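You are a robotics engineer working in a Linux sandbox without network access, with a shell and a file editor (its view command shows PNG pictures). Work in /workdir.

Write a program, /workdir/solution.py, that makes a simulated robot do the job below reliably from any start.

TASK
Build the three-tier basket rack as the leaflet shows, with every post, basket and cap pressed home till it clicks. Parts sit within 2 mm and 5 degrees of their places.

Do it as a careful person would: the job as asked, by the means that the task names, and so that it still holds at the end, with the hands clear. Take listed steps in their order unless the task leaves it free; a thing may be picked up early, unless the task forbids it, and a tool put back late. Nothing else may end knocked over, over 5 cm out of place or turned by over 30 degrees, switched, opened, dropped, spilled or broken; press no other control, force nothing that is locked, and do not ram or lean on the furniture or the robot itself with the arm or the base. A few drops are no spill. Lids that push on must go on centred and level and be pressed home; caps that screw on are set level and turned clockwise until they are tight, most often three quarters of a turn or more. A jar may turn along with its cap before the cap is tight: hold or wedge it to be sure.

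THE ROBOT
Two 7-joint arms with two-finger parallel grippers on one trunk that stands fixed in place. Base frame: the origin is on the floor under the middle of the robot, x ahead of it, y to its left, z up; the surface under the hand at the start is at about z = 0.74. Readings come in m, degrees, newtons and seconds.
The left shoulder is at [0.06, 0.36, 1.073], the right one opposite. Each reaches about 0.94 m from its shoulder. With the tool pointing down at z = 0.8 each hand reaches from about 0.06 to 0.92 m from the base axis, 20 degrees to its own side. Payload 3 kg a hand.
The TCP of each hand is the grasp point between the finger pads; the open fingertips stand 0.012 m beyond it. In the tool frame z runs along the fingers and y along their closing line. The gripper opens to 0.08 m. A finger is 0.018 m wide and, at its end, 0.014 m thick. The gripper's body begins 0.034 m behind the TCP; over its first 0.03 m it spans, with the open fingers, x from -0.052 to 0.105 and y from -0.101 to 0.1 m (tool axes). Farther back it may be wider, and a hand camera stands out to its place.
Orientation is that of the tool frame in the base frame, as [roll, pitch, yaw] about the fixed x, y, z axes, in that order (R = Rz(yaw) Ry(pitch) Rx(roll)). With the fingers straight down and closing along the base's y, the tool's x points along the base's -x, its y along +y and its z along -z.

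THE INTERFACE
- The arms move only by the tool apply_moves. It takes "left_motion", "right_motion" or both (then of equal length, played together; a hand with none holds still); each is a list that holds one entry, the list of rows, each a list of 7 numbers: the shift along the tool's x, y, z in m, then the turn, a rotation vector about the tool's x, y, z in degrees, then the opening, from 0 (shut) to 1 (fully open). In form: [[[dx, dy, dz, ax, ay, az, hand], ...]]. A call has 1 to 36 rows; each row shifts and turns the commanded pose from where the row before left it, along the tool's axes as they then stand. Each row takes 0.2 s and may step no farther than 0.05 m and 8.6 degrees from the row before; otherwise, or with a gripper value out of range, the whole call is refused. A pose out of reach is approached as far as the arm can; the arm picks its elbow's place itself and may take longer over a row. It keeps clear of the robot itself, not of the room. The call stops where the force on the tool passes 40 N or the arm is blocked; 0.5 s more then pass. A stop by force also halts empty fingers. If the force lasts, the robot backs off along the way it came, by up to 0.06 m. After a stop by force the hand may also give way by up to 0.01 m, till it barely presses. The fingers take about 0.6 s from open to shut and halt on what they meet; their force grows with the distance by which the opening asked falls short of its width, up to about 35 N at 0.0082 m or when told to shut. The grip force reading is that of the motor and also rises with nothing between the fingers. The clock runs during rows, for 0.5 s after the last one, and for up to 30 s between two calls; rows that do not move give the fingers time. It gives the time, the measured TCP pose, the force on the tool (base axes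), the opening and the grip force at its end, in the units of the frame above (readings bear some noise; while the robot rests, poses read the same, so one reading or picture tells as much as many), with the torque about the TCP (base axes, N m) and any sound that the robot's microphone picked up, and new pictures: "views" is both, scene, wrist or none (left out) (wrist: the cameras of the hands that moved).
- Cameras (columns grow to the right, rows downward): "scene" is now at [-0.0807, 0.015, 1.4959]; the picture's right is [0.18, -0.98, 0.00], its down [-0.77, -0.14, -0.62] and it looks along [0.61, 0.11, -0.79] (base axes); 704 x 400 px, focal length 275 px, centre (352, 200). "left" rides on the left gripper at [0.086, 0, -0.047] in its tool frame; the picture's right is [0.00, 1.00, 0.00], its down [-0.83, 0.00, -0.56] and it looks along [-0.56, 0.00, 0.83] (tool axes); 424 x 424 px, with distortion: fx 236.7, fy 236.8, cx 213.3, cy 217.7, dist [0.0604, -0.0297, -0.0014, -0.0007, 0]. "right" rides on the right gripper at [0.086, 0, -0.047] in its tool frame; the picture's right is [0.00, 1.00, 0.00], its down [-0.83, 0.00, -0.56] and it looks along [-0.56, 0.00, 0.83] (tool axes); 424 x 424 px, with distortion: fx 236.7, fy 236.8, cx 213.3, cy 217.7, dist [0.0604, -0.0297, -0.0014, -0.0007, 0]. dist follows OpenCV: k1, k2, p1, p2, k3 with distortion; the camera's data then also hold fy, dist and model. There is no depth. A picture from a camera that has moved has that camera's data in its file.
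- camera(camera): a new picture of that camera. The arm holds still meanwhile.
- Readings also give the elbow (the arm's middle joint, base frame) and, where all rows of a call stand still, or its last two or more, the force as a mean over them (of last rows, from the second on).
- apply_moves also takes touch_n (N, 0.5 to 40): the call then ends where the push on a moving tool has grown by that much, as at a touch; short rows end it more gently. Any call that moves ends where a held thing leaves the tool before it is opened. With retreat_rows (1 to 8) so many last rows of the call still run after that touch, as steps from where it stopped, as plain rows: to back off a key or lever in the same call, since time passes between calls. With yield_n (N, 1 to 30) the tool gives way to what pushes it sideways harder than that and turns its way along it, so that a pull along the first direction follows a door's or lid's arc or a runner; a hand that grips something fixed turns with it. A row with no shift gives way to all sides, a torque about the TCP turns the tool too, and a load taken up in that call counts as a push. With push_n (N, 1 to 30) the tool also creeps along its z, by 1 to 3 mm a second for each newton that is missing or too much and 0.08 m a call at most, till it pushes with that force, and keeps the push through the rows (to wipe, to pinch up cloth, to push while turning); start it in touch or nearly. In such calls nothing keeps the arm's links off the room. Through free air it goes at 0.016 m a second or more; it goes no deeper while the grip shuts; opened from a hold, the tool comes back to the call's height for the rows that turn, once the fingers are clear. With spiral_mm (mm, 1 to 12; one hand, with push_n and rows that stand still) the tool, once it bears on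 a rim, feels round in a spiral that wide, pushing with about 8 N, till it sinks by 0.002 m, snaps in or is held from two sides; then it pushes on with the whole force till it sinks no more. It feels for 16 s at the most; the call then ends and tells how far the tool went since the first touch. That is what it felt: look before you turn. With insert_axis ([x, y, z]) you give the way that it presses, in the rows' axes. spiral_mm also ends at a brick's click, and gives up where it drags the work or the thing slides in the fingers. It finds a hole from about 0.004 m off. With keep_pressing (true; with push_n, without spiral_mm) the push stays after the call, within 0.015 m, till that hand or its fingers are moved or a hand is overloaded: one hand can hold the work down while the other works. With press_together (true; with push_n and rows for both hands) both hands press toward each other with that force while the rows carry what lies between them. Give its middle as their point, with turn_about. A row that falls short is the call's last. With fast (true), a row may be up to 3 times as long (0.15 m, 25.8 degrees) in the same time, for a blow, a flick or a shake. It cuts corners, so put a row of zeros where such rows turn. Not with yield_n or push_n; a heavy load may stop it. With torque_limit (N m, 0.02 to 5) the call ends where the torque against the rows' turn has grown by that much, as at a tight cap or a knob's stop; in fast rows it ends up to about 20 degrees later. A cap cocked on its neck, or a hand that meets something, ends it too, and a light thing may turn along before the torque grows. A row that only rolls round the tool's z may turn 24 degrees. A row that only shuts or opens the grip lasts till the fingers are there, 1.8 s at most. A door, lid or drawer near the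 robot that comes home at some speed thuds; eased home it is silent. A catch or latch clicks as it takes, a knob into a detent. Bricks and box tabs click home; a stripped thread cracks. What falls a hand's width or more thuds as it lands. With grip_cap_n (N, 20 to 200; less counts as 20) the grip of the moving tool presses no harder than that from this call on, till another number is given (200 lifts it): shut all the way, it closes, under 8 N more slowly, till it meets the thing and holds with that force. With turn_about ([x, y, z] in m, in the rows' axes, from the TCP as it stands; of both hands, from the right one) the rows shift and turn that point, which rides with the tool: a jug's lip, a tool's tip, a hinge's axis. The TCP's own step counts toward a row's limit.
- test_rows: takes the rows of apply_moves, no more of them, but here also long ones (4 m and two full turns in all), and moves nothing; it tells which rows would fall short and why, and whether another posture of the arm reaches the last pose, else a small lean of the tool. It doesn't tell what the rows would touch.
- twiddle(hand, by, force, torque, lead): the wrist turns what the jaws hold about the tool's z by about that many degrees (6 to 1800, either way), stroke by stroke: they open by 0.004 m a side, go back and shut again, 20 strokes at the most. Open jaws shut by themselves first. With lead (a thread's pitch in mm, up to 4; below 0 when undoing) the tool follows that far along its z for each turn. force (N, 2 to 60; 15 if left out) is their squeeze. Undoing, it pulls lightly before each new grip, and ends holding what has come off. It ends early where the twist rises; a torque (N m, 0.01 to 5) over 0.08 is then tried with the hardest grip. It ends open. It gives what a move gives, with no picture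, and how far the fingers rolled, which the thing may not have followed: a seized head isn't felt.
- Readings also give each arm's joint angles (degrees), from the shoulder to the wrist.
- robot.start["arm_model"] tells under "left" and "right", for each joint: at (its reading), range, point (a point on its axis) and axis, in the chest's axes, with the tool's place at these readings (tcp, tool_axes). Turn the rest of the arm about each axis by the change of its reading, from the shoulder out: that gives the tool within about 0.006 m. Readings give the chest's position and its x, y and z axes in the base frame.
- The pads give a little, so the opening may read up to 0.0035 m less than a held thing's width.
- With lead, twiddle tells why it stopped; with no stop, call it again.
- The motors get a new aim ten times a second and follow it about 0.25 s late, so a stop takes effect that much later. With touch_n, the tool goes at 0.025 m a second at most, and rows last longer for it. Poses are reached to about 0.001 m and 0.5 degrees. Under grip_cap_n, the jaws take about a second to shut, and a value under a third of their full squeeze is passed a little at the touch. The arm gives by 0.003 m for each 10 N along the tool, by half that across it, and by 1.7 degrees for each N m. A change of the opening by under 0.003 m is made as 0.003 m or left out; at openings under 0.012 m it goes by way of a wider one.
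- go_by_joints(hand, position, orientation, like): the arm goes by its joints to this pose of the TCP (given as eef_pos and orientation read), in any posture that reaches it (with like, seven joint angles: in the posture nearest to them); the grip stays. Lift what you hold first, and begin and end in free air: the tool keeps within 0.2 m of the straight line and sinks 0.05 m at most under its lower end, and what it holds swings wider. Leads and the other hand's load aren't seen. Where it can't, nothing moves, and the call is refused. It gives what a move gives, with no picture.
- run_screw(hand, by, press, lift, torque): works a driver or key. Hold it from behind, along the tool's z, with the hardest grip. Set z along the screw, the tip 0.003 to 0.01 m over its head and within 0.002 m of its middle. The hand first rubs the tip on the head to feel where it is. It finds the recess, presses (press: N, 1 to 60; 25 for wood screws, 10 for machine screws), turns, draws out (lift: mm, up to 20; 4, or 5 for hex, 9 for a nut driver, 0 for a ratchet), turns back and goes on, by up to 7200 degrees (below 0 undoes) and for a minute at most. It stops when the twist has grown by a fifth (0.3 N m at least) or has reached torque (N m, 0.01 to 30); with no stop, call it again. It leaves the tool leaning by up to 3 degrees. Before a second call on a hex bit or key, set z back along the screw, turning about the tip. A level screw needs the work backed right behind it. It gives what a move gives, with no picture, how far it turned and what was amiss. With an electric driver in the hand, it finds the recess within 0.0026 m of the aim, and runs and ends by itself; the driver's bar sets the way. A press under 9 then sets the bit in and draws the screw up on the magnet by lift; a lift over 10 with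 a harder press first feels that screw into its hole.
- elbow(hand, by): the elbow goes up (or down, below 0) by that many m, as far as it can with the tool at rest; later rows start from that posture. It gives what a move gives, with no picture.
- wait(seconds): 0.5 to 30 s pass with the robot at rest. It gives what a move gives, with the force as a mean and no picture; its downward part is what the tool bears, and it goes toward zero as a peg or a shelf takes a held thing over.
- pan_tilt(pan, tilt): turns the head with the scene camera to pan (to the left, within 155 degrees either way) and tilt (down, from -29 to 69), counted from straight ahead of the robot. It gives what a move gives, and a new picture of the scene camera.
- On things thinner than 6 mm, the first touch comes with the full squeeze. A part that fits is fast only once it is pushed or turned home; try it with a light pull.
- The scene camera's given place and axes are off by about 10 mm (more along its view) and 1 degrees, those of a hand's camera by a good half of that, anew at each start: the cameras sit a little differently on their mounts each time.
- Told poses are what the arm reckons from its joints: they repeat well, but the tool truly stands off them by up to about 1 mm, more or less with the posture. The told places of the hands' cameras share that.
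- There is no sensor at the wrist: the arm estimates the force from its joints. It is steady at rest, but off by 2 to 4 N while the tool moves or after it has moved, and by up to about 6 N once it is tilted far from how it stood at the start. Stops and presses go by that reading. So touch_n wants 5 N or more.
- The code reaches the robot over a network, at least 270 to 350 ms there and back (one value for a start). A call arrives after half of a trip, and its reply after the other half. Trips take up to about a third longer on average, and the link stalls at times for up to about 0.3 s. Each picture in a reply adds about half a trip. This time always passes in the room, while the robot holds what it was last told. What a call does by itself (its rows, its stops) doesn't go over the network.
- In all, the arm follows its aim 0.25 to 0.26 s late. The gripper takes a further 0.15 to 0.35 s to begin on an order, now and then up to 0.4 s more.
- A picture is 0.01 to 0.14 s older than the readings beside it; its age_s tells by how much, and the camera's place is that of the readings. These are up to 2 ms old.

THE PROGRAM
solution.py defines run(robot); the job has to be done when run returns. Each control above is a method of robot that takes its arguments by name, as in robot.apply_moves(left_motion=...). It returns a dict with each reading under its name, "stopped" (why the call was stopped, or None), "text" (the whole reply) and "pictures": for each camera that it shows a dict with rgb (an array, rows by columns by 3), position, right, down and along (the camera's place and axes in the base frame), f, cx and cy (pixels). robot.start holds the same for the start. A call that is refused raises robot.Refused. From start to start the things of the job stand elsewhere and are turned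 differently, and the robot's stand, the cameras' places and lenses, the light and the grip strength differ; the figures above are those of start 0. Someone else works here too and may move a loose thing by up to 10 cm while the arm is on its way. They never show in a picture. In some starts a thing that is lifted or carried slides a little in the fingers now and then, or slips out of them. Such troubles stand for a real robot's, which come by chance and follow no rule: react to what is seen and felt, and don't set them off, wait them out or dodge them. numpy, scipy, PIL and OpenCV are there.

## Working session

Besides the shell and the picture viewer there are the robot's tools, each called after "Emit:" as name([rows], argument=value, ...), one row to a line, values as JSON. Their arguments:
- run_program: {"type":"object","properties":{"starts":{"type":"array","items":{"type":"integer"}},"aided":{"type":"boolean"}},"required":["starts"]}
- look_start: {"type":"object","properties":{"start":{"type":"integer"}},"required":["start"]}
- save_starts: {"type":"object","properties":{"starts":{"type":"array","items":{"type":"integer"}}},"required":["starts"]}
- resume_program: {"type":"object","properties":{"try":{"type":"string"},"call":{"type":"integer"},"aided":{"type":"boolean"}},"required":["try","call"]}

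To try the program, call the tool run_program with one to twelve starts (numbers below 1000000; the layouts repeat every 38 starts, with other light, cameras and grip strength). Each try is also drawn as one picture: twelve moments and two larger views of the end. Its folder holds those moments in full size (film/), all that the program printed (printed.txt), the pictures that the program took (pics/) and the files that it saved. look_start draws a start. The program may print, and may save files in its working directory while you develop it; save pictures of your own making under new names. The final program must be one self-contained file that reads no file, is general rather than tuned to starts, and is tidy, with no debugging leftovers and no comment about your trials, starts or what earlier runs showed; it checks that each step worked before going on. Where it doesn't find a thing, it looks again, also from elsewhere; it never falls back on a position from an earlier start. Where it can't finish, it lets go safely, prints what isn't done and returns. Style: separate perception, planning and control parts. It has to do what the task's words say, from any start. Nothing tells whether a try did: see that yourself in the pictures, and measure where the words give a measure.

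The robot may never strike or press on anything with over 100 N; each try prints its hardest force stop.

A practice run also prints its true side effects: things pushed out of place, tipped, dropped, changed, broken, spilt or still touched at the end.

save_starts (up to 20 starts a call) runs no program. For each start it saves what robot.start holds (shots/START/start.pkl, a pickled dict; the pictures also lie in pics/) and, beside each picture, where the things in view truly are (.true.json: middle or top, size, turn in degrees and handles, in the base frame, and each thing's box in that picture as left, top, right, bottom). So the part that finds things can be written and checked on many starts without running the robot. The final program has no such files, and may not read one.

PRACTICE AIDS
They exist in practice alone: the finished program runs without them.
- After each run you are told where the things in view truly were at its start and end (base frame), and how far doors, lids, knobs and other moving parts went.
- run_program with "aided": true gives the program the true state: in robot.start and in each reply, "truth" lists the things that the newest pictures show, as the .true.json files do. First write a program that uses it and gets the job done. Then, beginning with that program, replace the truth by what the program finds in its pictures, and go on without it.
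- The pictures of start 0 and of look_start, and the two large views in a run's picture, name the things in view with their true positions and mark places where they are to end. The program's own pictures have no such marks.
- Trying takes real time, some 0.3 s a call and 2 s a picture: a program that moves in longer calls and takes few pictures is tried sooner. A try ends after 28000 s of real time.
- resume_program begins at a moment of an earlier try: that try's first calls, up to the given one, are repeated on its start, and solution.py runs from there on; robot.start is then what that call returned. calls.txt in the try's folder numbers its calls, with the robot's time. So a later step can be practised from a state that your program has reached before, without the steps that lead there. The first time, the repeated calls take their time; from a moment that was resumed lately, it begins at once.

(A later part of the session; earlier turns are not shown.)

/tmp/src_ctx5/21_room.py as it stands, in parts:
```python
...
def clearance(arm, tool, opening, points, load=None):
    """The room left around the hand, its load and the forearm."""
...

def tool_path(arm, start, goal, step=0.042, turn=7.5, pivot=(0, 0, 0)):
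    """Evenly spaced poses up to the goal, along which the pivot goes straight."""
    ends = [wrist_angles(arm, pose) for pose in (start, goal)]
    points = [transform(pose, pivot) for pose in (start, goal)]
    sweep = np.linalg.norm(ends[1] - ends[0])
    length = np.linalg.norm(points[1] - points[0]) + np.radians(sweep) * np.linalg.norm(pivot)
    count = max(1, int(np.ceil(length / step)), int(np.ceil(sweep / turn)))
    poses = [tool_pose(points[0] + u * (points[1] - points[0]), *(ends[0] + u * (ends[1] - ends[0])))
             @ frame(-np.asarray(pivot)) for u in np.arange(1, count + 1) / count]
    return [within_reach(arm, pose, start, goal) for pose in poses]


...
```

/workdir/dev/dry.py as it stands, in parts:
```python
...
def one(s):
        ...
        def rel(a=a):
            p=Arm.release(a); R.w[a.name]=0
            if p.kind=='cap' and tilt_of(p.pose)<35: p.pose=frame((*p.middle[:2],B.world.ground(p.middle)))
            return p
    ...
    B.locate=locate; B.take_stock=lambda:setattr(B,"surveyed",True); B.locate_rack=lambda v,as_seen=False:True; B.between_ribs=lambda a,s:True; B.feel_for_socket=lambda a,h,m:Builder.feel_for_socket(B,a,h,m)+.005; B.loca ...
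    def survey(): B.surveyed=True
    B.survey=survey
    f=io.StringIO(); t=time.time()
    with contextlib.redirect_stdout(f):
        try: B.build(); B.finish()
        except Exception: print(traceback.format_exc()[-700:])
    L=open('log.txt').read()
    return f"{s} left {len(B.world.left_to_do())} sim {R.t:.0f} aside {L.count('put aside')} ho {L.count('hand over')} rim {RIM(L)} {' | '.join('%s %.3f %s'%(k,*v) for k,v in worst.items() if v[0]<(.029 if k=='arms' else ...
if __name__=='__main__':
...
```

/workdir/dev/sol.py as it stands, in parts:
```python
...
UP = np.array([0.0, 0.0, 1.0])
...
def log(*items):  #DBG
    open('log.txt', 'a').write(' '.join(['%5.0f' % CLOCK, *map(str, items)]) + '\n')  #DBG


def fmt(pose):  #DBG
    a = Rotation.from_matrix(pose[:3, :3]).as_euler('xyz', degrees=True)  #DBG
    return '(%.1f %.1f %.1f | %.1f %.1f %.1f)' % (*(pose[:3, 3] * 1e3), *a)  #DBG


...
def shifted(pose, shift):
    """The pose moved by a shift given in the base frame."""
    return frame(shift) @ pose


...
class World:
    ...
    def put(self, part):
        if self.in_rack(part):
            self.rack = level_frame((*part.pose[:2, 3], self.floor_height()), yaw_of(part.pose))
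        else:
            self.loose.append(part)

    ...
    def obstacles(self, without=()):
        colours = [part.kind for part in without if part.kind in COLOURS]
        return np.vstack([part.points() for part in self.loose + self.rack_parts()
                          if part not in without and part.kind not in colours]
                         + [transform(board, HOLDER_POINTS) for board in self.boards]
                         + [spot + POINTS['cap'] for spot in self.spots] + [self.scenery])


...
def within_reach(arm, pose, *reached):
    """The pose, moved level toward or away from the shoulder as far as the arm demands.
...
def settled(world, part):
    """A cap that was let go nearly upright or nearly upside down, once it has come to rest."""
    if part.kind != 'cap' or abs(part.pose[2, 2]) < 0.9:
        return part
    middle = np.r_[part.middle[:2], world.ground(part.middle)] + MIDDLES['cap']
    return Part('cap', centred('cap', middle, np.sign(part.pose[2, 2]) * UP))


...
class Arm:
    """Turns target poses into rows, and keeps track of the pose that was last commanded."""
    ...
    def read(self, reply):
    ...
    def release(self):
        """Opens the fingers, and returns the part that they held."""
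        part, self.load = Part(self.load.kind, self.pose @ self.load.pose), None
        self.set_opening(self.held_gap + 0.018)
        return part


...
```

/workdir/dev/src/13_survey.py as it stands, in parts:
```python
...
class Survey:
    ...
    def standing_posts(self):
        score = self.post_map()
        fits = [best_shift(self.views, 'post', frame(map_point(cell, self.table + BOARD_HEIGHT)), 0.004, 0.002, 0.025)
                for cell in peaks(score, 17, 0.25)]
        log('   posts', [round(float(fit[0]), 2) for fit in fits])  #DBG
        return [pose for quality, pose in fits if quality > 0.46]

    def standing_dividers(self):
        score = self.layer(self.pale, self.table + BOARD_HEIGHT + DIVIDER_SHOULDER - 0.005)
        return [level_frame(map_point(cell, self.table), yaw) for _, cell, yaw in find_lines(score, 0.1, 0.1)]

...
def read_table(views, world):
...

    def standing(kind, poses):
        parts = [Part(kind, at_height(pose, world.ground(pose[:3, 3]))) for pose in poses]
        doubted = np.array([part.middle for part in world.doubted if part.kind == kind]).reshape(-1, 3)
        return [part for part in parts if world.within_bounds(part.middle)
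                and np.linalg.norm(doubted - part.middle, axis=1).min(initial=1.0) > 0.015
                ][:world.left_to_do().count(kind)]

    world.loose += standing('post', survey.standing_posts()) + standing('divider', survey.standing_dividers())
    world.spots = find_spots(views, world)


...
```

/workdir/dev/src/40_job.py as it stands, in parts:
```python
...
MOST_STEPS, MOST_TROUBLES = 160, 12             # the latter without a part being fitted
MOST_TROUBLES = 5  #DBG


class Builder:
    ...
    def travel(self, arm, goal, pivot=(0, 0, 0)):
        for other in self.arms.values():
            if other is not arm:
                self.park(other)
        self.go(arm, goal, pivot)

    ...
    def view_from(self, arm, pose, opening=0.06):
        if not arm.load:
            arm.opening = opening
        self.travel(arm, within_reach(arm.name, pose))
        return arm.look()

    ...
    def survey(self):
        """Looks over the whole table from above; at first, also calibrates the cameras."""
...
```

```bash
cd /workdir/dev; ./pe <<'EOF'
sub('21_room.py','''def tool_path(''','''def nearest_free_pose(world, arm, pose, opening, load):
    """The pose, drawn into the arm's reach, and raised if something is in the way there."""
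    points = world.obstacles() if world.boards else np.zeros((0, 3))
    pose = within_reach(arm, pose)
    while pose[2, 3] < world.table + 0.42 and clearance(arm, pose, opening, points, load) < 0:
        log('   raised', fmt(pose))  #DBG
        pose = within_reach(arm, shifted(pose, 0.02 * UP))
    return pose


def tool_path(''')
sub('40_job.py','''        self.travel(arm, within_reach(arm.name, pose))
''','''        self.travel(arm, nearest_free_pose(self.world, arm.name, pose, arm.opening, arm.load))
''')
sub('13_survey.py','''    world.loose += standing('post', survey.standing_posts()) + standing('divider', survey.standing_dividers())
''','''    in_holders = [pose for pose in survey.standing_dividers()
                  if any(np.linalg.norm(pose[:2, 3] - board[:2, 3]) < 0.12 for board in world.boards)]
    world.loose += standing('post', survey.standing_posts()) + standing('divider', in_holders)
''')
EOF
python3 - <<'EOF'
s=open('/workdir/dev/dry.py').read()
s=s.replace("""            p=Arm.release(a); R.w[a.name]=0
""","""            p=Arm.release(a); R.w[a.name]=0; cur[0]=p
""")
s=s.replace("    def survey(): B.surveyed=True\n","""    def survey(): B.surveyed=True
    def ident():
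        B.world.spots=[]; B.world.put(settled(B.world,cur[0]))
    B.identify_spots=ident
""")
s=s.replace("""ho {L.count('hand over')}""","""ho {L.count('hand over')} raised {L.count('raised')}""")
open('/workdir/dev/dry.py','w').write(s)
EOF
time ./py -W ignore dry.py 2>&1 | cut -c1-220
```

```text
0 left 0 sim 608 aside 1 ho 2 raised 0 rim 1 room 0.004 left t=168 pink | reach -0.063 right t=437 cap []
1 left 0 sim 563 aside 0 ho 0 raised 0 rim 0 room -0.005 left t=177 pink | reach -0.008 left t=179 pink []
2 left 0 sim 555 aside 0 ho 0 raised 0 rim 0  []
3 left 0 sim 574 aside 1 ho 0 raised 0 rim 1  []
4 left 0 sim 681 aside 4 ho 0 raised 0 rim 0 reach 0.004 right t=633 divider []
5 left 0 sim 570 aside 0 ho 0 raised 0 rim 0  []
6 left 0 sim 601 aside 2 ho 0 raised 0 rim 0 room 0.003 left t=419 cap []
7 left 0 sim 629 aside 3 ho 0 raised 0 rim 0 room 0.003 right t=43 post []
8 left 0 sim 588 aside 1 ho 0 raised 0 rim 0 room 0.003 left t=171 pink | reach -0.001 left t=171 pink []
9 left 0 sim 579 aside 1 ho 0 raised 0 rim 0 room 0.001 right t=311 yellow []
10 left 0 sim 555 aside 0 ho 0 raised 0 rim 1 reach -0.007 left t=173 pink []
11 left 0 sim 675 aside 5 ho 0 raised 0 rim 0 room -0.005 left t=175 pink []
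12 left 0 sim 587 aside 1 ho 0 raised 0 rim 1 room 0.003 right t=404 cap []
13 left 0 sim 622 aside 1 ho 2 raised 0 rim 0 room 0.006 left t=154 pink | reach -0.055 right t=449 cap []
14 left 0 sim 582 aside 1 ho 0 raised 0 rim 2 reach 0.004 right t=307 yellow []
15 left 0 sim 581 aside 1 ho 0 raised 0 rim 0 reach 0.000 right t=330 yellow []
16 left 0 sim 590 aside 2 ho 0 raised 0 rim 0 room -0.004 left t=397 cap []
17 left 0 sim 590 aside 1 ho 0 raised 0 rim 2 reach 0.002 right t=307 yellow []
18 left 0 sim 555 aside 0 ho 0 raised 0 rim 2  []
19 left 0 sim 667 aside 3 ho 2 raised 0 rim 0 room 0.003 right t=119 post | reach -0.054 right t=495 cap []
20 left 0 sim 621 aside 2 ho 0 raised 0 rim 0  []
21 left 0 sim 561 aside 0 ho 0 raised 0 rim 0 reach 0.004 left t=146 pink []
22 left 0 sim 557 aside 0 ho 0 raised 0 rim 0 reach 0.005 right t=303 yellow []
23 left 0 sim 614 aside 2 ho 0 raised 2 rim 0 room 0.003 left t=206 pink | reach -0.004 right t=357 yellow []
24 left 0 sim 554 aside 0 ho 0 raised 0 rim 0 reach -0.005 left t=164 pink []
25 left 0 sim 677 aside 2 ho 4 raised 0 rim 0 reach -0.053 right t=411 cap []
26 left 0 sim 587 aside 1 ho 0 raised 0 rim 0  []
27 left 0 sim 594 aside 1 ho 0 raised 0 rim 0 reach -0.005 left t=197 pink []
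28 left 0 sim 561 aside 1 ho 0 raised 0 rim 0  []
29 left 0 sim 583 aside 1 ho 0 raised 0 rim 1 room 0.002 left t=439 cap []
30 left 0 sim 592 aside 1 ho 0 raised 0 rim 0 reach 0.006 right t=321 yellow []
31 left 0 sim 647 aside 3 ho 2 raised 0 rim 1 reach -0.045 right t=476 cap []
32 left 0 sim 589 aside 1 ho 0 raised 0 rim 0 room 0.005 left t=170 pink | reach -0.002 right t=330 yellow []
33 left 0 sim 565 aside 0 ho 0 raised 0 rim 1 room 0.005 right t=15 blue | reach -0.008 left t=176 pink []
34 left 0 sim 684 aside 3 ho 2 raised 0 rim 1 reach -0.053 right t=29 blue []
35 left 0 sim 554 aside 0 ho 0 raised 0 rim 0  []
36 left 0 sim 563 aside 0 ho 0 raised 0 rim 0  []
37 left 0 sim 687 aside 3 ho 2 raised 0 rim 0 room 0.003 left t=11 blue | reach -0.044 left t=500 cap []
real	5m25.456s
user	10m30.244s
sys	0m1.313s
```

```bash
cd /workdir/dev; ./pe <<'EOF'
sub('40_job.py','MOST_TROUBLES = 5  #DBG\n','MOST_TROUBLES = 8  #DBG\n')
EOF
python3 build.py final; tail -3 /workdir/solution.py; cp -r src /tmp/src_ctx6
```

```text
    builder.finish()
    left_to_do = builder.world.left_to_do()
    print('Not done: ' + ', '.join(left_to_do) + '.' if left_to_do else 'The rack is built.')
```

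Emit:
run_program(starts=[194,206,221,204,213,201,197,219,196,190,215,220])

```text
start 194: the program ran to its end; ended at 1296 s after 882 calls; force stops 0; side effects: none; picture: runs/041_start194/film.png
truly, at the start (base frame, m): footed blue basket middle [0.459, -0.002, 0.767], turned -1.0 degrees; white basket divider middle [0.332, 0.255, 0.774], turned -90.0 degrees; white basket divider middle [0.332, -0.355, 0.774], turned -90.0 degrees; pink basket middle [0.529, 0.289, 0.772], turned 94.0 degrees; yellow basket middle [0.561, -0.229, 0.772], turned -79.0 degrees; grey post middle [0.39, 0.345, 0.793], turned 90.0 degrees; grey post middle [0.39, 0.285, 0.793], turned 90.0 degrees; grey post middle [0.39, 0.225, 0.793], turned 90.0 degrees; grey post middle [0.39, 0.165, 0.793], turned 90.0 degrees; grey post middle [0.39, -0.265, 0.793], turned 90.0 degrees; grey post middle [0.39, -0.325, 0.793], turned 90.0 degrees; grey post middle [0.39, -0.385, 0.793], turned 90.0 degrees; grey post middle [0.39, -0.445, 0.793], turned 90.0 degrees; grey dome cap middle [0.347, 0.405, 0.752], turned 3.0 degrees; grey dome cap middle [0.298, 0.108, 0.752], turned 28.0 degrees; grey dome cap middle [0.309, -0.132, 0.752], turned -67.0 degrees
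truly, at the end (base frame, m): footed blue basket middle [0.359, -0.054, 0.767], turned -91.0 degrees; white basket divider middle [0.358, -0.02, 0.952], turned -1.0 degrees; white basket divider middle [0.359, -0.089, 0.952], turned 180.0 degrees; pink basket middle [0.359, -0.054, 0.859], turned -91.0 degrees; yellow basket middle [0.359, -0.054, 0.947], turned -91.0 degrees; grey post middle [0.298, 0.05, 0.914], turned 69.0 degrees; grey post middle [0.298, 0.05, 0.826], turned 114.0 degrees; grey post middle [0.422, 0.049, 0.914], turned 70.0 degrees; grey post middle [0.42, -0.159, 0.826], turned 154.0 degrees; grey post middle [0.296, -0.158, 0.826], turned 109.0 degrees; grey post middle [0.296, -0.158, 0.914], turned 109.0 degrees; grey dome cap middle [0.422, 0.049, 0.972], turned -99.0 degrees; grey dome cap middle [0.296, -0.158, 0.972], turned -132.0 degrees; grey dome cap middle [0.42, -0.159, 0.972], turned -28.0 degrees; grey dome cap middle [0.298, 0.05, 0.972], turned -61.0 degrees; pink basket board middle [0.443, 0.255, 0.751], turned -90.0 degrees
Trying again: the cap slipped out of the fingers.
Trying again: the left arm fell short of its goal.
Trying again: the left arm fell short of its goal.
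Trying again: the left arm fell short of its goal.
The rack is built.

start 206: the program ran to its end; ended at 1101 s after 683 calls; force stops 0; side effects: none; picture: runs/041_start206/film.png
truly, at the start (base frame, m): footed blue basket middle [0.567, 0.096, 0.767], turned 44.0 degrees; white basket divider middle [0.389, 0.422, 0.774], turned -92.0 degrees; white basket divider middle [0.382, -0.205, 0.774], turned -90.0 degrees; pink basket middle [0.636, 0.38, 0.772], turned -171.0 degrees; yellow basket middle [0.616, -0.193, 0.772], turned -86.0 degrees; grey post middle [0.45, 0.51, 0.793], turned 88.0 degrees; grey post middle [0.448, 0.45, 0.793], turned 88.0 degrees; grey post middle [0.446, 0.39, 0.793], turned 88.0 degrees; grey post middle [0.443, 0.33, 0.793], turned 88.0 degrees; grey post middle [0.44, -0.115, 0.793], turned 90.0 degrees; grey post middle [0.44, -0.175, 0.793], turned 90.0 degrees; grey post middle [0.44, -0.235, 0.793], turned 90.0 degrees; grey post middle [0.44, -0.295, 0.793], turned 90.0 degrees; grey dome cap middle [0.338, 0.361, 0.752], turned -160.0 degrees; grey dome cap middle [0.34, 0.491, 0.751], turned 154.0 degrees; grey dome cap middle [0.376, 0.105, 0.752], turned -5.0 degrees
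truly, at the end (base frame, m): footed blue basket middle [0.54, 0.104, 0.767], turned -92.0 degrees; white basket divider middle [0.543, 0.138, 0.952], turned -2.0 degrees; white basket divider middle [0.539, 0.07, 0.952], turned 178.0 degrees; pink basket middle [0.54, 0.104, 0.859], turned -92.0 degrees; yellow basket middle [0.54, 0.104, 0.947], turned -92.0 degrees; grey post middle [0.482, 0.211, 0.914], turned 66.0 degrees; grey post middle [0.482, 0.211, 0.826], turned 110.0 degrees; grey post middle [0.606, 0.206, 0.914], turned 66.0 degrees; grey post middle [0.598, -0.002, 0.826], turned 153.0 degrees; grey post middle [0.474, 0.003, 0.914], turned 107.0 degrees; grey post middle [0.598, -0.002, 0.914], turned 153.0 degrees; grey post middle [0.474, 0.003, 0.826], turned 108.0 degrees; grey dome cap middle [0.606, 0.206, 0.972], turned -122.0 degrees; grey dome cap middle [0.482, 0.211, 0.972], turned 93.0 degrees; grey dome cap middle [0.598, -0.002, 0.972], turned 101.0 degrees; grey dome cap middle [0.474, 0.003, 0.972], turned -54.0 degrees
The rack is built.

start 221: the program ran to its end; ended at 992 s after 626 calls; force stops 0; side effects: none; picture: runs/041_start221/film.png
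truly, at the start (base frame, m): footed blue basket middle [0.611, 0.004, 0.767], turned 59.0 degrees; white basket divider middle [0.545, 0.312, 0.774], turned -94.0 degrees; white basket divider middle [0.534, -0.295, 0.774], turned -98.0 degrees; pink basket middle [0.74, 0.336, 0.772], turned -97.0 degrees; yellow basket middle [0.731, -0.305, 0.772], turned 77.0 degrees; grey post middle [0.609, 0.398, 0.793], turned 86.0 degrees; grey post middle [0.605, 0.339, 0.793], turned 86.0 degrees; grey post middle [0.601, 0.279, 0.793], turned 86.0 degrees; grey post middle [0.597, 0.219, 0.793], turned 86.0 degrees; grey post middle [0.605, -0.214, 0.793], turned 82.0 degrees; grey post middle [0.596, -0.273, 0.793], turned 82.0 degrees; grey post middle [0.587, -0.333, 0.793], turned 82.0 degrees; grey post middle [0.578, -0.392, 0.793], turned 82.0 degrees; grey dome cap middle [0.493, 0.399, 0.753], turned 46.0 degrees; grey dome cap middle [0.489, 0.344, 0.752], turned -177.0 degrees; grey dome cap middle [0.525, -0.185, 0.761], turned 0.0 degrees
truly, at the end (base frame, m): footed blue basket middle [0.687, -0.001, 0.767], turned 88.0 degrees; white basket divider middle [0.688, 0.033, 0.952], turned -1.0 degrees; white basket divider middle [0.686, -0.035, 0.952], turned 179.0 degrees; pink basket middle [0.687, -0.001, 0.859], turned -92.0 degrees; yellow basket middle [0.687, -0.001, 0.947], turned 88.0 degrees; grey post middle [0.628, 0.104, 0.914], turned 64.0 degrees; grey post middle [0.628, 0.104, 0.826], turned 34.0 degrees; grey post middle [0.752, 0.101, 0.914], turned 64.0 degrees; grey post middle [0.746, -0.107, 0.826], turned 70.0 degrees; grey post middle [0.622, -0.104, 0.826], turned 70.0 degrees; grey post middle [0.622, -0.104, 0.914],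 turned 100.0 degrees; grey post middle [0.746, -0.107, 0.914], turned 70.0 degrees; grey dome cap middle [0.628, 0.104, 0.972], turned 65.0 degrees; grey dome cap middle [0.752, 0.101, 0.972], turned 102.0 degrees; grey dome cap middle [0.746, -0.107, 0.972], turned 32.0 degrees; grey dome cap middle [0.622, -0.104, 0.972], turned 4.0 degrees
The rack is built.

start 204: the program ran to its end; ended at 887 s after 557 calls; force stops 0; side effects: none; picture: runs/041_start204/film.png
truly, at the start (base frame, m): footed blue basket middle [0.606, 0.027, 0.767], turned 175.0 degrees; white basket divider middle [0.49, 0.372, 0.774], turned -92.0 degrees; white basket divider middle [0.482, -0.255, 0.774], turned -90.0 degrees; pink basket middle [0.73, 0.3, 0.772], turned -45.0 degrees; yellow basket middle [0.739, -0.269, 0.772], turned 129.0 degrees; grey post middle [0.552, 0.46, 0.793], turned 88.0 degrees; grey post middle [0.549, 0.4, 0.793], turned 88.0 degrees; grey post middle [0.547, 0.34, 0.793], turned 88.0 degrees; grey post middle [0.545, 0.28, 0.793], turned 88.0 degrees; grey post middle [0.54, -0.165, 0.793], turned 90.0 degrees; grey post middle [0.54, -0.225, 0.793], turned 90.0 degrees; grey post middle [0.54, -0.285, 0.793], turned 90.0 degrees; grey post middle [0.54, -0.345, 0.793], turned 90.0 degrees; grey dome cap middle [0.44, 0.41, 0.752], turned 67.0 degrees; grey dome cap middle [0.538, 0.239, 0.761], turned -6.0 degrees; grey dome cap middle [0.436, -0.135, 0.752], turned 22.0 degrees
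truly, at the end (base frame, m): footed blue basket middle [0.657, 0.032, 0.767], turned -90.0 degrees; white basket divider middle [0.658, 0.066, 0.952], turned 0.0 degrees; white basket divider middle [0.658, -0.002, 0.952], turned -180.0 degrees; pink basket middle [0.657, 0.032, 0.859], turned -90.0 degrees; yellow basket middle [0.657, 0.032, 0.947], turned -90.0 degrees; grey post middle [0.719, 0.136, 0.914], turned 38.0 degrees; grey post middle [0.595, 0.136, 0.914], turned 68.0 degrees; grey post middle [0.595, 0.136, 0.826], turned 113.0 degrees; grey post middle [0.719, -0.072, 0.826], turned 155.0 degrees; grey post middle [0.595, -0.072, 0.826], turned 155.0 degrees; grey post middle [0.595, -0.072, 0.914], turned 110.0 degrees; grey post middle [0.719, -0.072, 0.914], turned 155.0 degrees; grey dome cap middle [0.595, 0.136, 0.972], turned -12.0 degrees; grey dome cap middle [0.719, 0.136, 0.972], turned -100.0 degrees; grey dome cap middle [0.595, -0.072, 0.972], turned 73.0 degrees; grey dome cap middle [0.719, -0.072, 0.972], turned -74.0 degrees
The rack is built.

start 213: the program ran to its end; ended at 908 s after 558 calls; force stops 0; side effects: none; picture: runs/041_start213/film.png
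truly, at the start (base frame, m): footed blue basket middle [0.705, 0.076, 0.767], turned -13.0 degrees; white basket divider middle [0.655, 0.347, 0.774], turned -87.0 degrees; white basket divider middle [0.63, -0.262, 0.774], turned -91.0 degrees; pink basket middle [0.855, 0.332, 0.772], turned 92.0 degrees; yellow basket middle [0.89, -0.23, 0.772], turned 2.0 degrees; grey post middle [0.708, 0.44, 0.793], turned 93.0 degrees; grey post middle [0.711, 0.38, 0.793], turned 93.0 degrees; grey post middle [0.714, 0.32, 0.793], turned 93.0 degrees; grey post middle [0.717, 0.26, 0.793], turned 93.0 degrees; grey post middle [0.689, -0.173, 0.793], turned 89.0 degrees; grey post middle [0.688, -0.233, 0.793], turned 89.0 degrees; grey post middle [0.687, -0.293, 0.793], turned 89.0 degrees; grey post middle [0.687, -0.353, 0.793], turned 89.0 degrees; grey dome cap middle [0.589, 0.478, 0.752], turned 130.0 degrees; grey dome cap middle [0.587, 0.364, 0.752], turned 161.0 degrees; grey dome cap middle [0.666, -0.059, 0.752], turned 41.0 degrees
truly, at the end (base frame, m): footed blue basket middle [0.665, 0.039, 0.767], turned -92.0 degrees; white basket divider middle [0.667, 0.073, 0.952], turned -2.0 degrees; white basket divider middle [0.662, 0.005, 0.952], turned 177.0 degrees; pink basket middle [0.665, 0.039, 0.859], turned 88.0 degrees; yellow basket middle [0.665, 0.039, 0.947], turned -93.0 degrees; grey post middle [0.607, 0.146, 0.914], turned 71.0 degrees; grey post middle [0.731, 0.14, 0.914], turned 101.0 degrees; grey post middle [0.607, 0.146, 0.826], turned 101.0 degrees; grey post middle [0.722, -0.068, 0.826], turned 152.0 degrees; grey post middle [0.598, -0.062, 0.914], turned 107.0 degrees; grey post middle [0.722, -0.068, 0.914], turned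 152.0 degrees; grey post middle [0.598, -0.062, 0.826], turned 107.0 degrees; grey dome cap middle [0.731, 0.14, 0.972], turned 107.0 degrees; grey dome cap middle [0.607, 0.146, 0.972], turned 139.0 degrees; grey dome cap middle [0.598, -0.062, 0.972], turned 103.0 degrees; grey dome cap middle [0.722, -0.068, 0.972], turned -157.0 degrees
The rack is built.

start 201: the program ran to its end; ended at 1091 s after 691 calls; force stops 0; side effects: none; picture: runs/041_start201/film.png
truly, at the start (base frame, m): footed blue basket middle [0.473, -0.006, 0.767], turned -170.0 degrees; white basket divider middle [0.4, 0.289, 0.774], turned -92.0 degrees; white basket divider middle [0.382, -0.305, 0.774], turned -90.0 degrees; pink basket middle [0.616, 0.302, 0.772], turned 140.0 degrees; yellow basket middle [0.635, -0.345, 0.772], turned 130.0 degrees; grey post middle [0.461, 0.377, 0.793], turned 88.0 degrees; grey post middle [0.459, 0.317, 0.793], turned 88.0 degrees; grey post middle [0.457, 0.257, 0.793], turned 88.0 degrees; grey post middle [0.455, 0.197, 0.793], turned 88.0 degrees; grey post middle [0.44, -0.215, 0.793], turned 90.0 degrees; grey post middle [0.44, -0.275, 0.793], turned 90.0 degrees; grey post middle [0.44, -0.335, 0.793], turned 90.0 degrees; grey post middle [0.44, -0.395, 0.793], turned 90.0 degrees; grey dome cap middle [0.404, 0.394, 0.761], turned 88.0 degrees; grey dome cap middle [0.306, 0.252, 0.751], turned -76.0 degrees; grey dome cap middle [0.433, -0.116, 0.751], turned -146.0 degrees
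truly, at the end (base frame, m): footed blue basket middle [0.602, 0.008, 0.767], turned 92.0 degrees; white basket divider middle [0.601, 0.042, 0.952], turned 2.0 degrees; white basket divider middle [0.604, -0.026, 0.952], turned -178.0 degrees; pink basket middle [0.602, 0.008, 0.859], turned 92.0 degrees; yellow basket middle [0.602, 0.008, 0.947], turned -88.0 degrees; grey post middle [0.537, 0.11, 0.826], turned 39.0 degrees; grey post middle [0.537, 0.11, 0.914], turned 70.0 degrees; grey post middle [0.661, 0.113, 0.914], turned 115.0 degrees; grey post middle [0.667, -0.094, 0.826], turned 111.0 degrees; grey post middle [0.543, -0.098, 0.914], turned 112.0 degrees; grey post middle [0.667, -0.094, 0.914], turned 156.0 degrees; grey post middle [0.543, -0.098, 0.826], turned 142.0 degrees; grey dome cap middle [0.661, 0.113, 0.972], turned 40.0 degrees; grey dome cap middle [0.537, 0.11, 0.972], turned -115.0 degrees; grey dome cap middle [0.543, -0.098, 0.972], turned 170.0 degrees; grey dome cap middle [0.667, -0.094, 0.972], turned -62.0 degrees
The rack is built.

start 197: the program ran to its end; ended at 1108 s after 703 calls; force stops 0; side effects: none; picture: runs/041_start197/film.png
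truly, at the start (base frame, m): footed blue basket middle [0.651, 0.057, 0.767], turned -136.0 degrees; white basket divider middle [0.59, 0.364, 0.774], turned -93.0 degrees; white basket divider middle [0.603, -0.267, 0.774], turned -94.0 degrees; pink basket middle [0.833, 0.317, 0.772], turned -164.0 degrees; yellow basket middle [0.825, -0.313, 0.772], turned 78.0 degrees; grey post middle [0.653, 0.45, 0.793], turned 87.0 degrees; grey post middle [0.65, 0.39, 0.793], turned 87.0 degrees; grey post middle [0.646, 0.331, 0.793], turned 87.0 degrees; grey post middle [0.643, 0.271, 0.793], turned 87.0 degrees; grey post middle [0.666, -0.181, 0.793], turned 86.0 degrees; grey post middle [0.663, -0.241, 0.793], turned 86.0 degrees; grey post middle [0.659, -0.301, 0.793], turned 86.0 degrees; grey post middle [0.655, -0.361, 0.793], turned 86.0 degrees; grey dome cap middle [0.537, 0.495, 0.752], turned 167.0 degrees; grey dome cap middle [0.677, 0.507, 0.751], turned -1.0 degrees; grey dome cap middle [0.672, -0.103, 0.752], turned -4.0 degrees
truly, at the end (base frame, m): footed blue basket middle [0.646, 0.065, 0.767], turned -90.0 degrees; white basket divider middle [0.646, 0.099, 0.952], turned 0.0 degrees; white basket divider middle [0.647, 0.031, 0.952], turned 180.0 degrees; pink basket middle [0.646, 0.065, 0.859], turned -90.0 degrees; yellow basket middle [0.646, 0.065, 0.947], turned 90.0 degrees; grey post middle [0.709, 0.169, 0.914], turned 37.0 degrees; grey post middle [0.585, 0.17, 0.914], turned 67.0 degrees; grey post middle [0.585, 0.17, 0.826], turned 36.0 degrees; grey post middle [0.708, -0.039, 0.826], turned 76.0 degrees; grey post middle [0.584, -0.038, 0.914], turned 105.0 degrees; grey post middle [0.708, -0.039, 0.914], turned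 76.0 degrees; grey post middle [0.584, -0.038, 0.826], turned 77.0 degrees; grey dome cap middle [0.709, 0.169, 0.972], turned 147.0 degrees; grey dome cap middle [0.585, 0.17, 0.972], turned -39.0 degrees; grey dome cap middle [0.584, -0.038, 0.972], turned 140.0 degrees
Trying again: the fingers missed the post.
The rack is built.

start 219: the program ran to its end; ended at 1454 s after 953 calls; force stops 1, the hardest at 40 N; side effects: none; picture: runs/041_start219/film.png
truly, at the start (base frame, m): footed blue basket middle [0.505, -0.041, 0.767], turned -4.0 degrees; white basket divider middle [0.423, 0.251, 0.774], turned -94.0 degrees; white basket divider middle [0.432, -0.355, 0.774], turned -90.0 degrees; pink basket middle [0.672, 0.207, 0.772], turned 103.0 degrees; yellow basket middle [0.678, -0.395, 0.772], turned 134.0 degrees; grey post middle [0.487, 0.336, 0.793], turned 86.0 degrees; grey post middle [0.483, 0.276, 0.793], turned 86.0 degrees; grey post middle [0.478, 0.216, 0.793], turned 86.0 degrees; grey post middle [0.473, 0.156, 0.793], turned 86.0 degrees; grey post middle [0.49, -0.265, 0.793], turned 90.0 degrees; grey post middle [0.49, -0.325, 0.793], turned 90.0 degrees; grey post middle [0.49, -0.385, 0.793], turned 90.0 degrees; grey post middle [0.49, -0.445, 0.793], turned 90.0 degrees; grey dome cap middle [0.431, 0.404, 0.752], turned 159.0 degrees; grey dome cap middle [0.39, 0.102, 0.751], turned -160.0 degrees; grey dome cap middle [0.415, -0.182, 0.752], turned 100.0 degrees
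truly, at the end (base frame, m): footed blue basket middle [0.649, -0.073, 0.767], turned 88.0 degrees; white basket divider middle [0.651, -0.039, 0.952], turned -2.0 degrees; white basket divider middle [0.648, -0.107, 0.952], turned 178.0 degrees; pink basket middle [0.649, -0.073, 0.859], turned 88.0 degrees; yellow basket middle [0.649, -0.073, 0.947], turned -92.0 degrees; grey post middle [0.59, 0.033, 0.914], turned 63.0 degrees; grey post middle [0.714, 0.029, 0.914], turned 33.0 degrees; grey post middle [0.59, 0.033, 0.826], turned 33.0 degrees; grey post middle [0.707, -0.179, 0.826], turned 152.0 degrees; grey post middle [0.583, -0.175, 0.914], turned 108.0 degrees; grey post middle [0.707, -0.179, 0.914], turned 152.0 degrees; grey post middle [0.583, -0.175, 0.826], turned 107.0 degrees; grey dome cap middle [0.714, 0.029, 0.972], turned -178.0 degrees; grey dome cap middle [0.59, 0.033, 0.972], turned -115.0 degrees; grey dome cap middle [0.583, -0.175, 0.972], turned 146.0 degrees; grey dome cap middle [0.707, -0.179, 0.972], turned 29.0 degrees
Trying again: the right arm met something on its way.
The rack is built.

start 196: the program ran to its end; ended at 1003 s after 626 calls; force stops 0; side effects: none; picture: runs/041_start196/film.png
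truly, at the start (base frame, m): footed blue basket middle [0.672, -0.058, 0.767], turned -162.0 degrees; white basket divider middle [0.482, 0.255, 0.774], turned -90.0 degrees; white basket divider middle [0.482, -0.355, 0.774], turned -90.0 degrees; pink basket middle [0.734, 0.269, 0.772], turned 48.0 degrees; yellow basket middle [0.718, -0.4, 0.772], turned -77.0 degrees; grey post middle [0.54, 0.345, 0.793], turned 90.0 degrees; grey post middle [0.54, 0.285, 0.793], turned 90.0 degrees; grey post middle [0.54, 0.225, 0.793], turned 90.0 degrees; grey post middle [0.54, 0.165, 0.793], turned 90.0 degrees; grey post middle [0.54, -0.265, 0.793], turned 90.0 degrees; grey post middle [0.54, -0.325, 0.793], turned 90.0 degrees; grey post middle [0.54, -0.385, 0.793], turned 90.0 degrees; grey post middle [0.54, -0.445, 0.793], turned 90.0 degrees; grey dome cap middle [0.437, 0.13, 0.752], turned 9.0 degrees; grey dome cap middle [0.424, 0.221, 0.753], turned -128.0 degrees; grey dome cap middle [0.461, -0.122, 0.752], turned -170.0 degrees
truly, at the end (base frame, m): footed blue basket middle [0.638, -0.066, 0.767], turned -89.0 degrees; white basket divider middle [0.637, -0.032, 0.952], turned 1.0 degrees; white basket divider middle [0.639, -0.101, 0.952], turned -179.0 degrees; pink basket middle [0.638, -0.066, 0.859], turned 91.0 degrees; yellow basket middle [0.638, -0.066, 0.947], turned -89.0 degrees; grey post middle [0.574, 0.036, 0.914], turned 71.0 degrees; grey post middle [0.574, 0.036, 0.826], turned 116.0 degrees; grey post middle [0.698, 0.039, 0.914], turned 71.0 degrees; grey post middle [0.701, -0.169, 0.826], turned 155.0 degrees; grey post middle [0.577, -0.172, 0.914], turned 112.0 degrees; grey post middle [0.701, -0.169, 0.914],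 turned 156.0 degrees; grey post middle [0.577, -0.171, 0.826], turned 141.0 degrees; grey dome cap middle [0.698, 0.039, 0.972], turned -39.0 degrees; grey dome cap middle [0.574, 0.036, 0.972], turned -112.0 degrees; grey dome cap middle [0.701, -0.169, 0.972], turned -149.0 degrees; grey dome cap middle [0.577, -0.172, 0.972], turned 10.0 degrees
The rack is built.

start 190: the program ran to its end; ended at 1378 s after 860 calls; force stops 0; side effects: none; picture: runs/041_start190/film.png
truly, at the start (base frame, m): footed blue basket middle [0.523, 0.118, 0.767], turned 6.0 degrees; white basket divider middle [0.436, 0.405, 0.774], turned -90.0 degrees; white basket divider middle [0.447, -0.202, 0.774], turned -91.0 degrees; pink basket middle [0.614, 0.348, 0.772], turned 96.0 degrees; yellow basket middle [0.666, -0.257, 0.772], turned 142.0 degrees; grey post middle [0.494, 0.495, 0.793], turned 90.0 degrees; grey post middle [0.494, 0.435, 0.793], turned 90.0 degrees; grey post middle [0.494, 0.375, 0.793], turned 90.0 degrees; grey post middle [0.494, 0.315, 0.793], turned 90.0 degrees; grey post middle [0.507, -0.113, 0.793], turned 89.0 degrees; grey post middle [0.505, -0.173, 0.793], turned 89.0 degrees; grey post middle [0.504, -0.233, 0.793], turned 89.0 degrees; grey post middle [0.503, -0.293, 0.793], turned 89.0 degrees; grey dome cap middle [0.465, 0.575, 0.752], turned -82.0 degrees; grey dome cap middle [0.385, 0.494, 0.752], turned -176.0 degrees; grey dome cap middle [0.389, -0.022, 0.752], turned -16.0 degrees
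truly, at the end (base frame, m): footed blue basket middle [0.667, 0.155, 0.767], turned -90.0 degrees; white basket divider middle [0.666, 0.189, 0.952], turned 0.0 degrees; white basket divider middle [0.668, 0.121, 0.952], turned 180.0 degrees; pink basket middle [0.667, 0.155, 0.859], turned 90.0 degrees; yellow basket middle [0.667, 0.155, 0.947], turned -90.0 degrees; grey post middle [0.606, 0.26, 0.914], turned 69.0 degrees; grey post middle [0.73, 0.259, 0.914], turned 70.0 degrees; grey post middle [0.606, 0.26, 0.826], turned 114.0 degrees; grey post middle [0.728, 0.051, 0.826], turned 78.0 degrees; grey post middle [0.604, 0.052, 0.826], turned 78.0 degrees; grey post middle [0.604, 0.052, 0.914], turned 108.0 degrees; grey post middle [0.728, 0.051, 0.914], turned 154.0 degrees; grey dome cap middle [0.728, 0.051, 0.972], turned 148.0 degrees; grey dome cap middle [0.73, 0.259, 0.972], turned -166.0 degrees; grey dome cap middle [0.606, 0.26, 0.972], turned 128.0 degrees; grey dome cap middle [0.604, 0.052, 0.972], turned -34.0 degrees
Trying again: the cap slipped out of the fingers.
Trying again: the cap is not where it was.
Trying again: the fingers missed the cap.
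The rack is built.

start 215: the program ran to its end; ended at 1348 s after 888 calls; force stops 0; side effects: none; picture: runs/041_start215/film.png
truly, at the start (base frame, m): footed blue basket middle [0.61, 0.024, 0.767], turned -161.0 degrees; white basket divider middle [0.561, 0.363, 0.774], turned -96.0 degrees; white basket divider middle [0.538, -0.261, 0.774], turned -88.0 degrees; pink basket middle [0.775, 0.32, 0.772], turned -55.0 degrees; yellow basket middle [0.779, -0.304, 0.772], turned -11.0 degrees; grey post middle [0.628, 0.447, 0.793], turned 84.0 degrees; grey post middle [0.622, 0.388, 0.793], turned 84.0 degrees; grey post middle [0.616, 0.328, 0.793], turned 84.0 degrees; grey post middle [0.611, 0.268, 0.793], turned 84.0 degrees; grey post middle [0.593, -0.169, 0.793], turned 92.0 degrees; grey post middle [0.595, -0.229, 0.793], turned 92.0 degrees; grey post middle [0.597, -0.289, 0.793], turned 92.0 degrees; grey post middle [0.599, -0.349, 0.793], turned 92.0 degrees; grey dome cap middle [0.583, 0.533, 0.752], turned 93.0 degrees; grey dome cap middle [0.486, 0.453, 0.752], turned 59.0 degrees; grey dome cap middle [0.466, -0.156, 0.752], turned 171.0 degrees
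truly, at the end (base frame, m): footed blue basket middle [0.677, 0.082, 0.767], turned -105.0 degrees; white basket divider middle [0.686, 0.115, 0.952], turned -14.0 degrees; white basket divider middle [0.669, 0.048, 0.952], turned 165.0 degrees; pink basket middle [0.677, 0.082, 0.859], turned -105.0 degrees; yellow basket middle [0.677, 0.082, 0.947], turned -105.0 degrees; grey post middle [0.643, 0.198, 0.914], turned 50.0 degrees; grey post middle [0.763, 0.167, 0.914], turned 21.0 degrees; grey post middle [0.643, 0.198, 0.826], turned 20.0 degrees; grey post middle [0.711, -0.034, 0.826], turned 98.0 degrees; grey post middle [0.591, -0.003, 0.914], turned 98.0 degrees; grey post middle [0.711, -0.034, 0.914], turned 143.0 degrees; grey post middle [0.591, -0.003, 0.826], turned 128.0 degrees; grey dome cap middle [0.711, -0.034, 0.972], turned -47.0 degrees; grey dome cap middle [0.763, 0.167, 0.972], turned 34.0 degrees; grey dome cap middle [0.643, 0.198, 0.972], turned 90.0 degrees; grey dome cap middle [0.591, -0.003, 0.972], turned 179.0 degrees
Trying again: the rack was not seen.
Trying again: the rack was not seen.
The rack is built.

start 220: the program ran to its end; ended at 1216 s after 807 calls; force stops 0; side effects: none; picture: runs/041_start220/film.png
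truly, at the start (base frame, m): footed blue basket middle [0.754, 0.008, 0.767], turned 78.0 degrees; white basket divider middle [0.632, 0.305, 0.774], turned -90.0 degrees; white basket divider middle [0.643, -0.3, 0.774], turned -94.0 degrees; pink basket middle [0.874, 0.275, 0.772], turned 13.0 degrees; yellow basket middle [0.851, -0.348, 0.772], turned -2.0 degrees; grey post middle [0.69, 0.395, 0.793], turned 90.0 degrees; grey post middle [0.69, 0.335, 0.793], turned 90.0 degrees; grey post middle [0.69, 0.275, 0.793], turned 90.0 degrees; grey post middle [0.69, 0.215, 0.793], turned 90.0 degrees; grey post middle [0.708, -0.215, 0.793], turned 86.0 degrees; grey post middle [0.703, -0.275, 0.793], turned 86.0 degrees; grey post middle [0.699, -0.334, 0.793], turned 86.0 degrees; grey post middle [0.695, -0.394, 0.793], turned 86.0 degrees; grey dome cap middle [0.606, 0.484, 0.752], turned 35.0 degrees; grey dome cap middle [0.632, 0.2, 0.761], turned 90.0 degrees; grey dome cap middle [0.621, -0.037, 0.752], turned 43.0 degrees
truly, at the end (base frame, m): footed blue basket middle [0.681, -0.002, 0.767], turned 89.0 degrees; white basket divider middle [0.682, 0.032, 0.952], turned -1.0 degrees; white basket divider middle [0.68, -0.036, 0.952], turned 180.0 degrees; pink basket middle [0.681, -0.002, 0.859], turned 89.0 degrees; yellow basket middle [0.681, -0.002, 0.947], turned -91.0 degrees; grey post middle [0.62, 0.102, 0.914], turned 70.0 degrees; grey post middle [0.62, 0.102, 0.826], turned 114.0 degrees; grey post middle [0.744, 0.101, 0.914], turned 70.0 degrees; grey post middle [0.741, -0.107, 0.826], turned 151.0 degrees; grey post middle [0.617, -0.106, 0.826], turned 75.0 degrees; grey post middle [0.617, -0.106, 0.914], turned 105.0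 degrees; grey post middle [0.741, -0.107, 0.914], turned 75.0 degrees; grey dome cap middle [0.744, 0.101, 0.972], turned 14.0 degrees; grey dome cap middle [0.62, 0.102, 0.972], turned 39.0 degrees; grey dome cap middle [0.741, -0.107, 0.972], turned 87.0 degrees; grey dome cap middle [0.617, -0.106, 0.972], turned -9.0 degrees
Trying again: the yellow basket slipped out of the fingers.
Trying again: the cap slipped out of the fingers.
The rack is built.
```

```bash
cd /workdir/runs; python3 ../dev/digest.py 041; echo; grep -n -B14 -A6 "STOP" 041_start219/log.txt | cut -c1-200
```

```text
041_start190 
 605 REAL cap@575,44,747 cap@464,575,764 g:lf SNAP
041_start194 
 808 REAL cap@534,34,746 g:ls aside g:lf SNAP
041_start196 
041_start197 
041_start201 
041_start204 
041_start206 
041_start213 
041_start215 
041_start219 
041_start220 
 626 REAL cap@794,-481,765 g:rf SNAP 
 988 REAL g:rf SNAP
041_start221 

68-  542    spots []
69-  552    spots [0.31]
70-  552 stock {'post': 7, 'cap': 4, 'divider': 2, 'blue': 1, 'pink': 1, 'yellow': 1}
71-  552 site cost 0.494
72-  552 site (594.0 -71.0 750.2 | 0.0 0.0 90.0)
73-  552 pick blue (505.5 -42.3 751.6 | 0.5 -0.0 175.6)
74-  552    grasp right fit 0.0 [176.  -0.  11.] 0.147
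75-  557    off 8 2.3 0.6 (515.1 160.1 999.8 | -180.0 0.0 -169.3) [35.7, -3.8, -11.9, 134.5, -0.5, 48.9, 35.1]
76-  562    elbow left 0.11 -> 0.02 [ -3. -35.  -4.]
77-  562    off 0 2.1 0.2 (420.0 409.0 1120.2 | 180.0 0.0 180.0) [-2.7, -34.9, -4.1, 144.3, -2.6, 70.7, -5.2]
78-  571    locate blue (505.5 -42.3 751.6 | 0.5 -0.0 175.6) -> (506.2 -39.9 750.3 | 0.2 -0.4 176.0)
79-  576    locate blue (506.2 -39.9 750.3 | 0.2 -0.4 176.0) -> (507.6 -81.9 750.4 | 0.0 -0.5 176.3)
80-  578    grasp right fit 0.0 [176.  -0.  12.] 0.132
81-  580    locate blue (507.6 -81.9 750.4 | 0.0 -0.5 176.3) -> (506.5 -94.9 750.5 | 0.2 -0.3 176.3)
82:  582    STOP stopped in row 2 (right hand): the force on the tool passed its limit at 40 N (the readings are from after the stop); the commanded pose is now the measured one (504.1 -169.8 821.9 | 
83-  582    TEXT ['stops so far: 1, the hardest at 40 N']
84-  582 TROUBLE the right arm met something on its way
85-  584    TEXT ['stops so far: 1, the hardest at 40 N']
86-  587    TEXT ['stops so far: 1, the hardest at 40 N']
87-  590    TEXT ['stops so far: 1, the hardest at 40 N']
88-  593    TEXT ['stops so far: 1, the hardest at 40 N']
```

```bash
cd /workdir/runs; grep -n -B8 -A3 "TROUBLE" 041_start194/log.txt | cut -c1-230 | head -70
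```

```text
220-  790 pick cap (615.1 150.3 739.9 | 0.2 -0.0 -60.2)
221-  790    grasp left fit -0.06 [0. 0. 0.] 0.189
222-  797    follow cap 0.9 (614.3 150.0 739.9 | 0.4 -0.0 -60.2)
223-  797    locate cap (615.1 150.3 739.9 | 0.2 -0.0 -60.2) -> (614.3 150.0 739.9 | 0.4 -0.0 -60.2)
224-  803    grip cap 0.0202 [-0.2, 0.0, 2.4]
225-  805 fit cap left
226-  808    heard thud
227-  808    STOP stopped in row 9 (left hand): the held thing left the tool; the commanded pose is now the measured one (528.8 107.2 963.5 | -179.9 0.0 170.8) 0.0
228:  808 TROUBLE the cap slipped out of the fingers
229-  815    elbow left 0.06 -> 0.06 [  8. -54. -10.]
230-  848    posts [0.29, 0.22, 0.09]
231-  848    spots [0.99, 0.9, 0.4]
--
288- 1042    elbow right 0.05 -> 0.05 [ 27. -44. -12.]
289- 1046    elbow right 0.13 -> 0.07 [  4. -33. -23.]
290- 1048    elbow right 0.07 -> 0.04 [ -7. -31. -14.]
291- 1051    locate divider (330.0 252.0 748.9 | 0.0 0.0 92.0) -> (331.3 255.3 749.0 | -0.0 0.1 90.4)
292- 1051    grasp left fit 16.57 [-90.   0.   0.] 0.032
293- 1057    follow 0.93 (330.5 255.3 749.0 | 0.0 0.0 90.0)
294- 1057    locate divider (331.3 255.3 749.0 | -0.0 0.1 90.4) -> (330.5 255.3 749.0 | 0.0 0.0 90.0)
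295- 1063    off 0 47.8 0.4 (330.5 255.4 859.0 | 180.0 0.0 90.0) [97.7, -3.6, -85.3, 173.4, -27.3, 7.7, -50.1]
296: 1063 TROUBLE the left arm fell short of its goal
297- 1066 pick divider (333.0 -354.0 748.9 | 0.0 0.0 88.0)
298- 1072    elbow left 0.18 -> 0.05 [ 22. -37. -14.]
299- 1078    locate divider (333.0 -354.0 748.9 | 0.0 0.0 88.0) -> (332.6 -355.1 748.9 | 0.0 0.1 89.6)
--
313- 1140 pick divider (330.5 255.3 749.0 | 0.0 0.0 90.0)
314- 1140    grasp left fit 20.58 [-90.   0.   0.] 0.031
315- 1146    elbow right 0.1 -> 0.08 [  5. -33. -24.]
316- 1148    elbow right 0.08 -> 0.05 [ -4. -31. -16.]
317- 1149    elbow right 0.05 -> 0.05 [ -4. -31. -16.]
318- 1154    follow 0.94 (330.5 255.3 749.0 | 0.1 0.0 90.0)
319- 1154    locate divider (330.5 255.3 749.0 | 0.0 0.0 90.0) -> (330.5 255.3 749.0 | 0.1 0.0 90.0)
320- 1161    off 0 20.0 0.3 (330.6 255.3 859.0 | 180.0 0.0 90.0) [63.8, -31.1, -57.5, 172.5, -48.8, 35.7, -36.8]
321: 1161 TROUBLE the left arm fell short of its goal
322- 1164 pick divider (330.5 255.3 749.0 | 0.1 0.0 90.0)
323- 1164    grasp left fit 24.58 [-90.   0.   0.] 0.031
324- 1168    follow 0.91 (330.1 255.3 749.0 | 0.2 0.0 90.0)
325- 1168    locate divider (330.5 255.3 749.0 | 0.1 0.0 90.0) -> (330.1 255.3 749.0 | 0.2 0.0 90.0)
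326- 1174    off 0 20.8 0.3 (330.3 255.3 859.0 | 180.0 0.0 90.0) [63.2, -31.1, -56.9, 172.8, -48.0, 35.2, -37.2]
327: 1174 TROUBLE the left arm fell short of its goal
328- 1185    elbow left 0.18 -> 0.08 [ 16. -52. -15.]
329- 1186    elbow left 0.08 -> 0.03 [  7. -51.  -6.]
330- 1209    elbow right 0.08 -> 0.04 [-21. -38. -10.]
```

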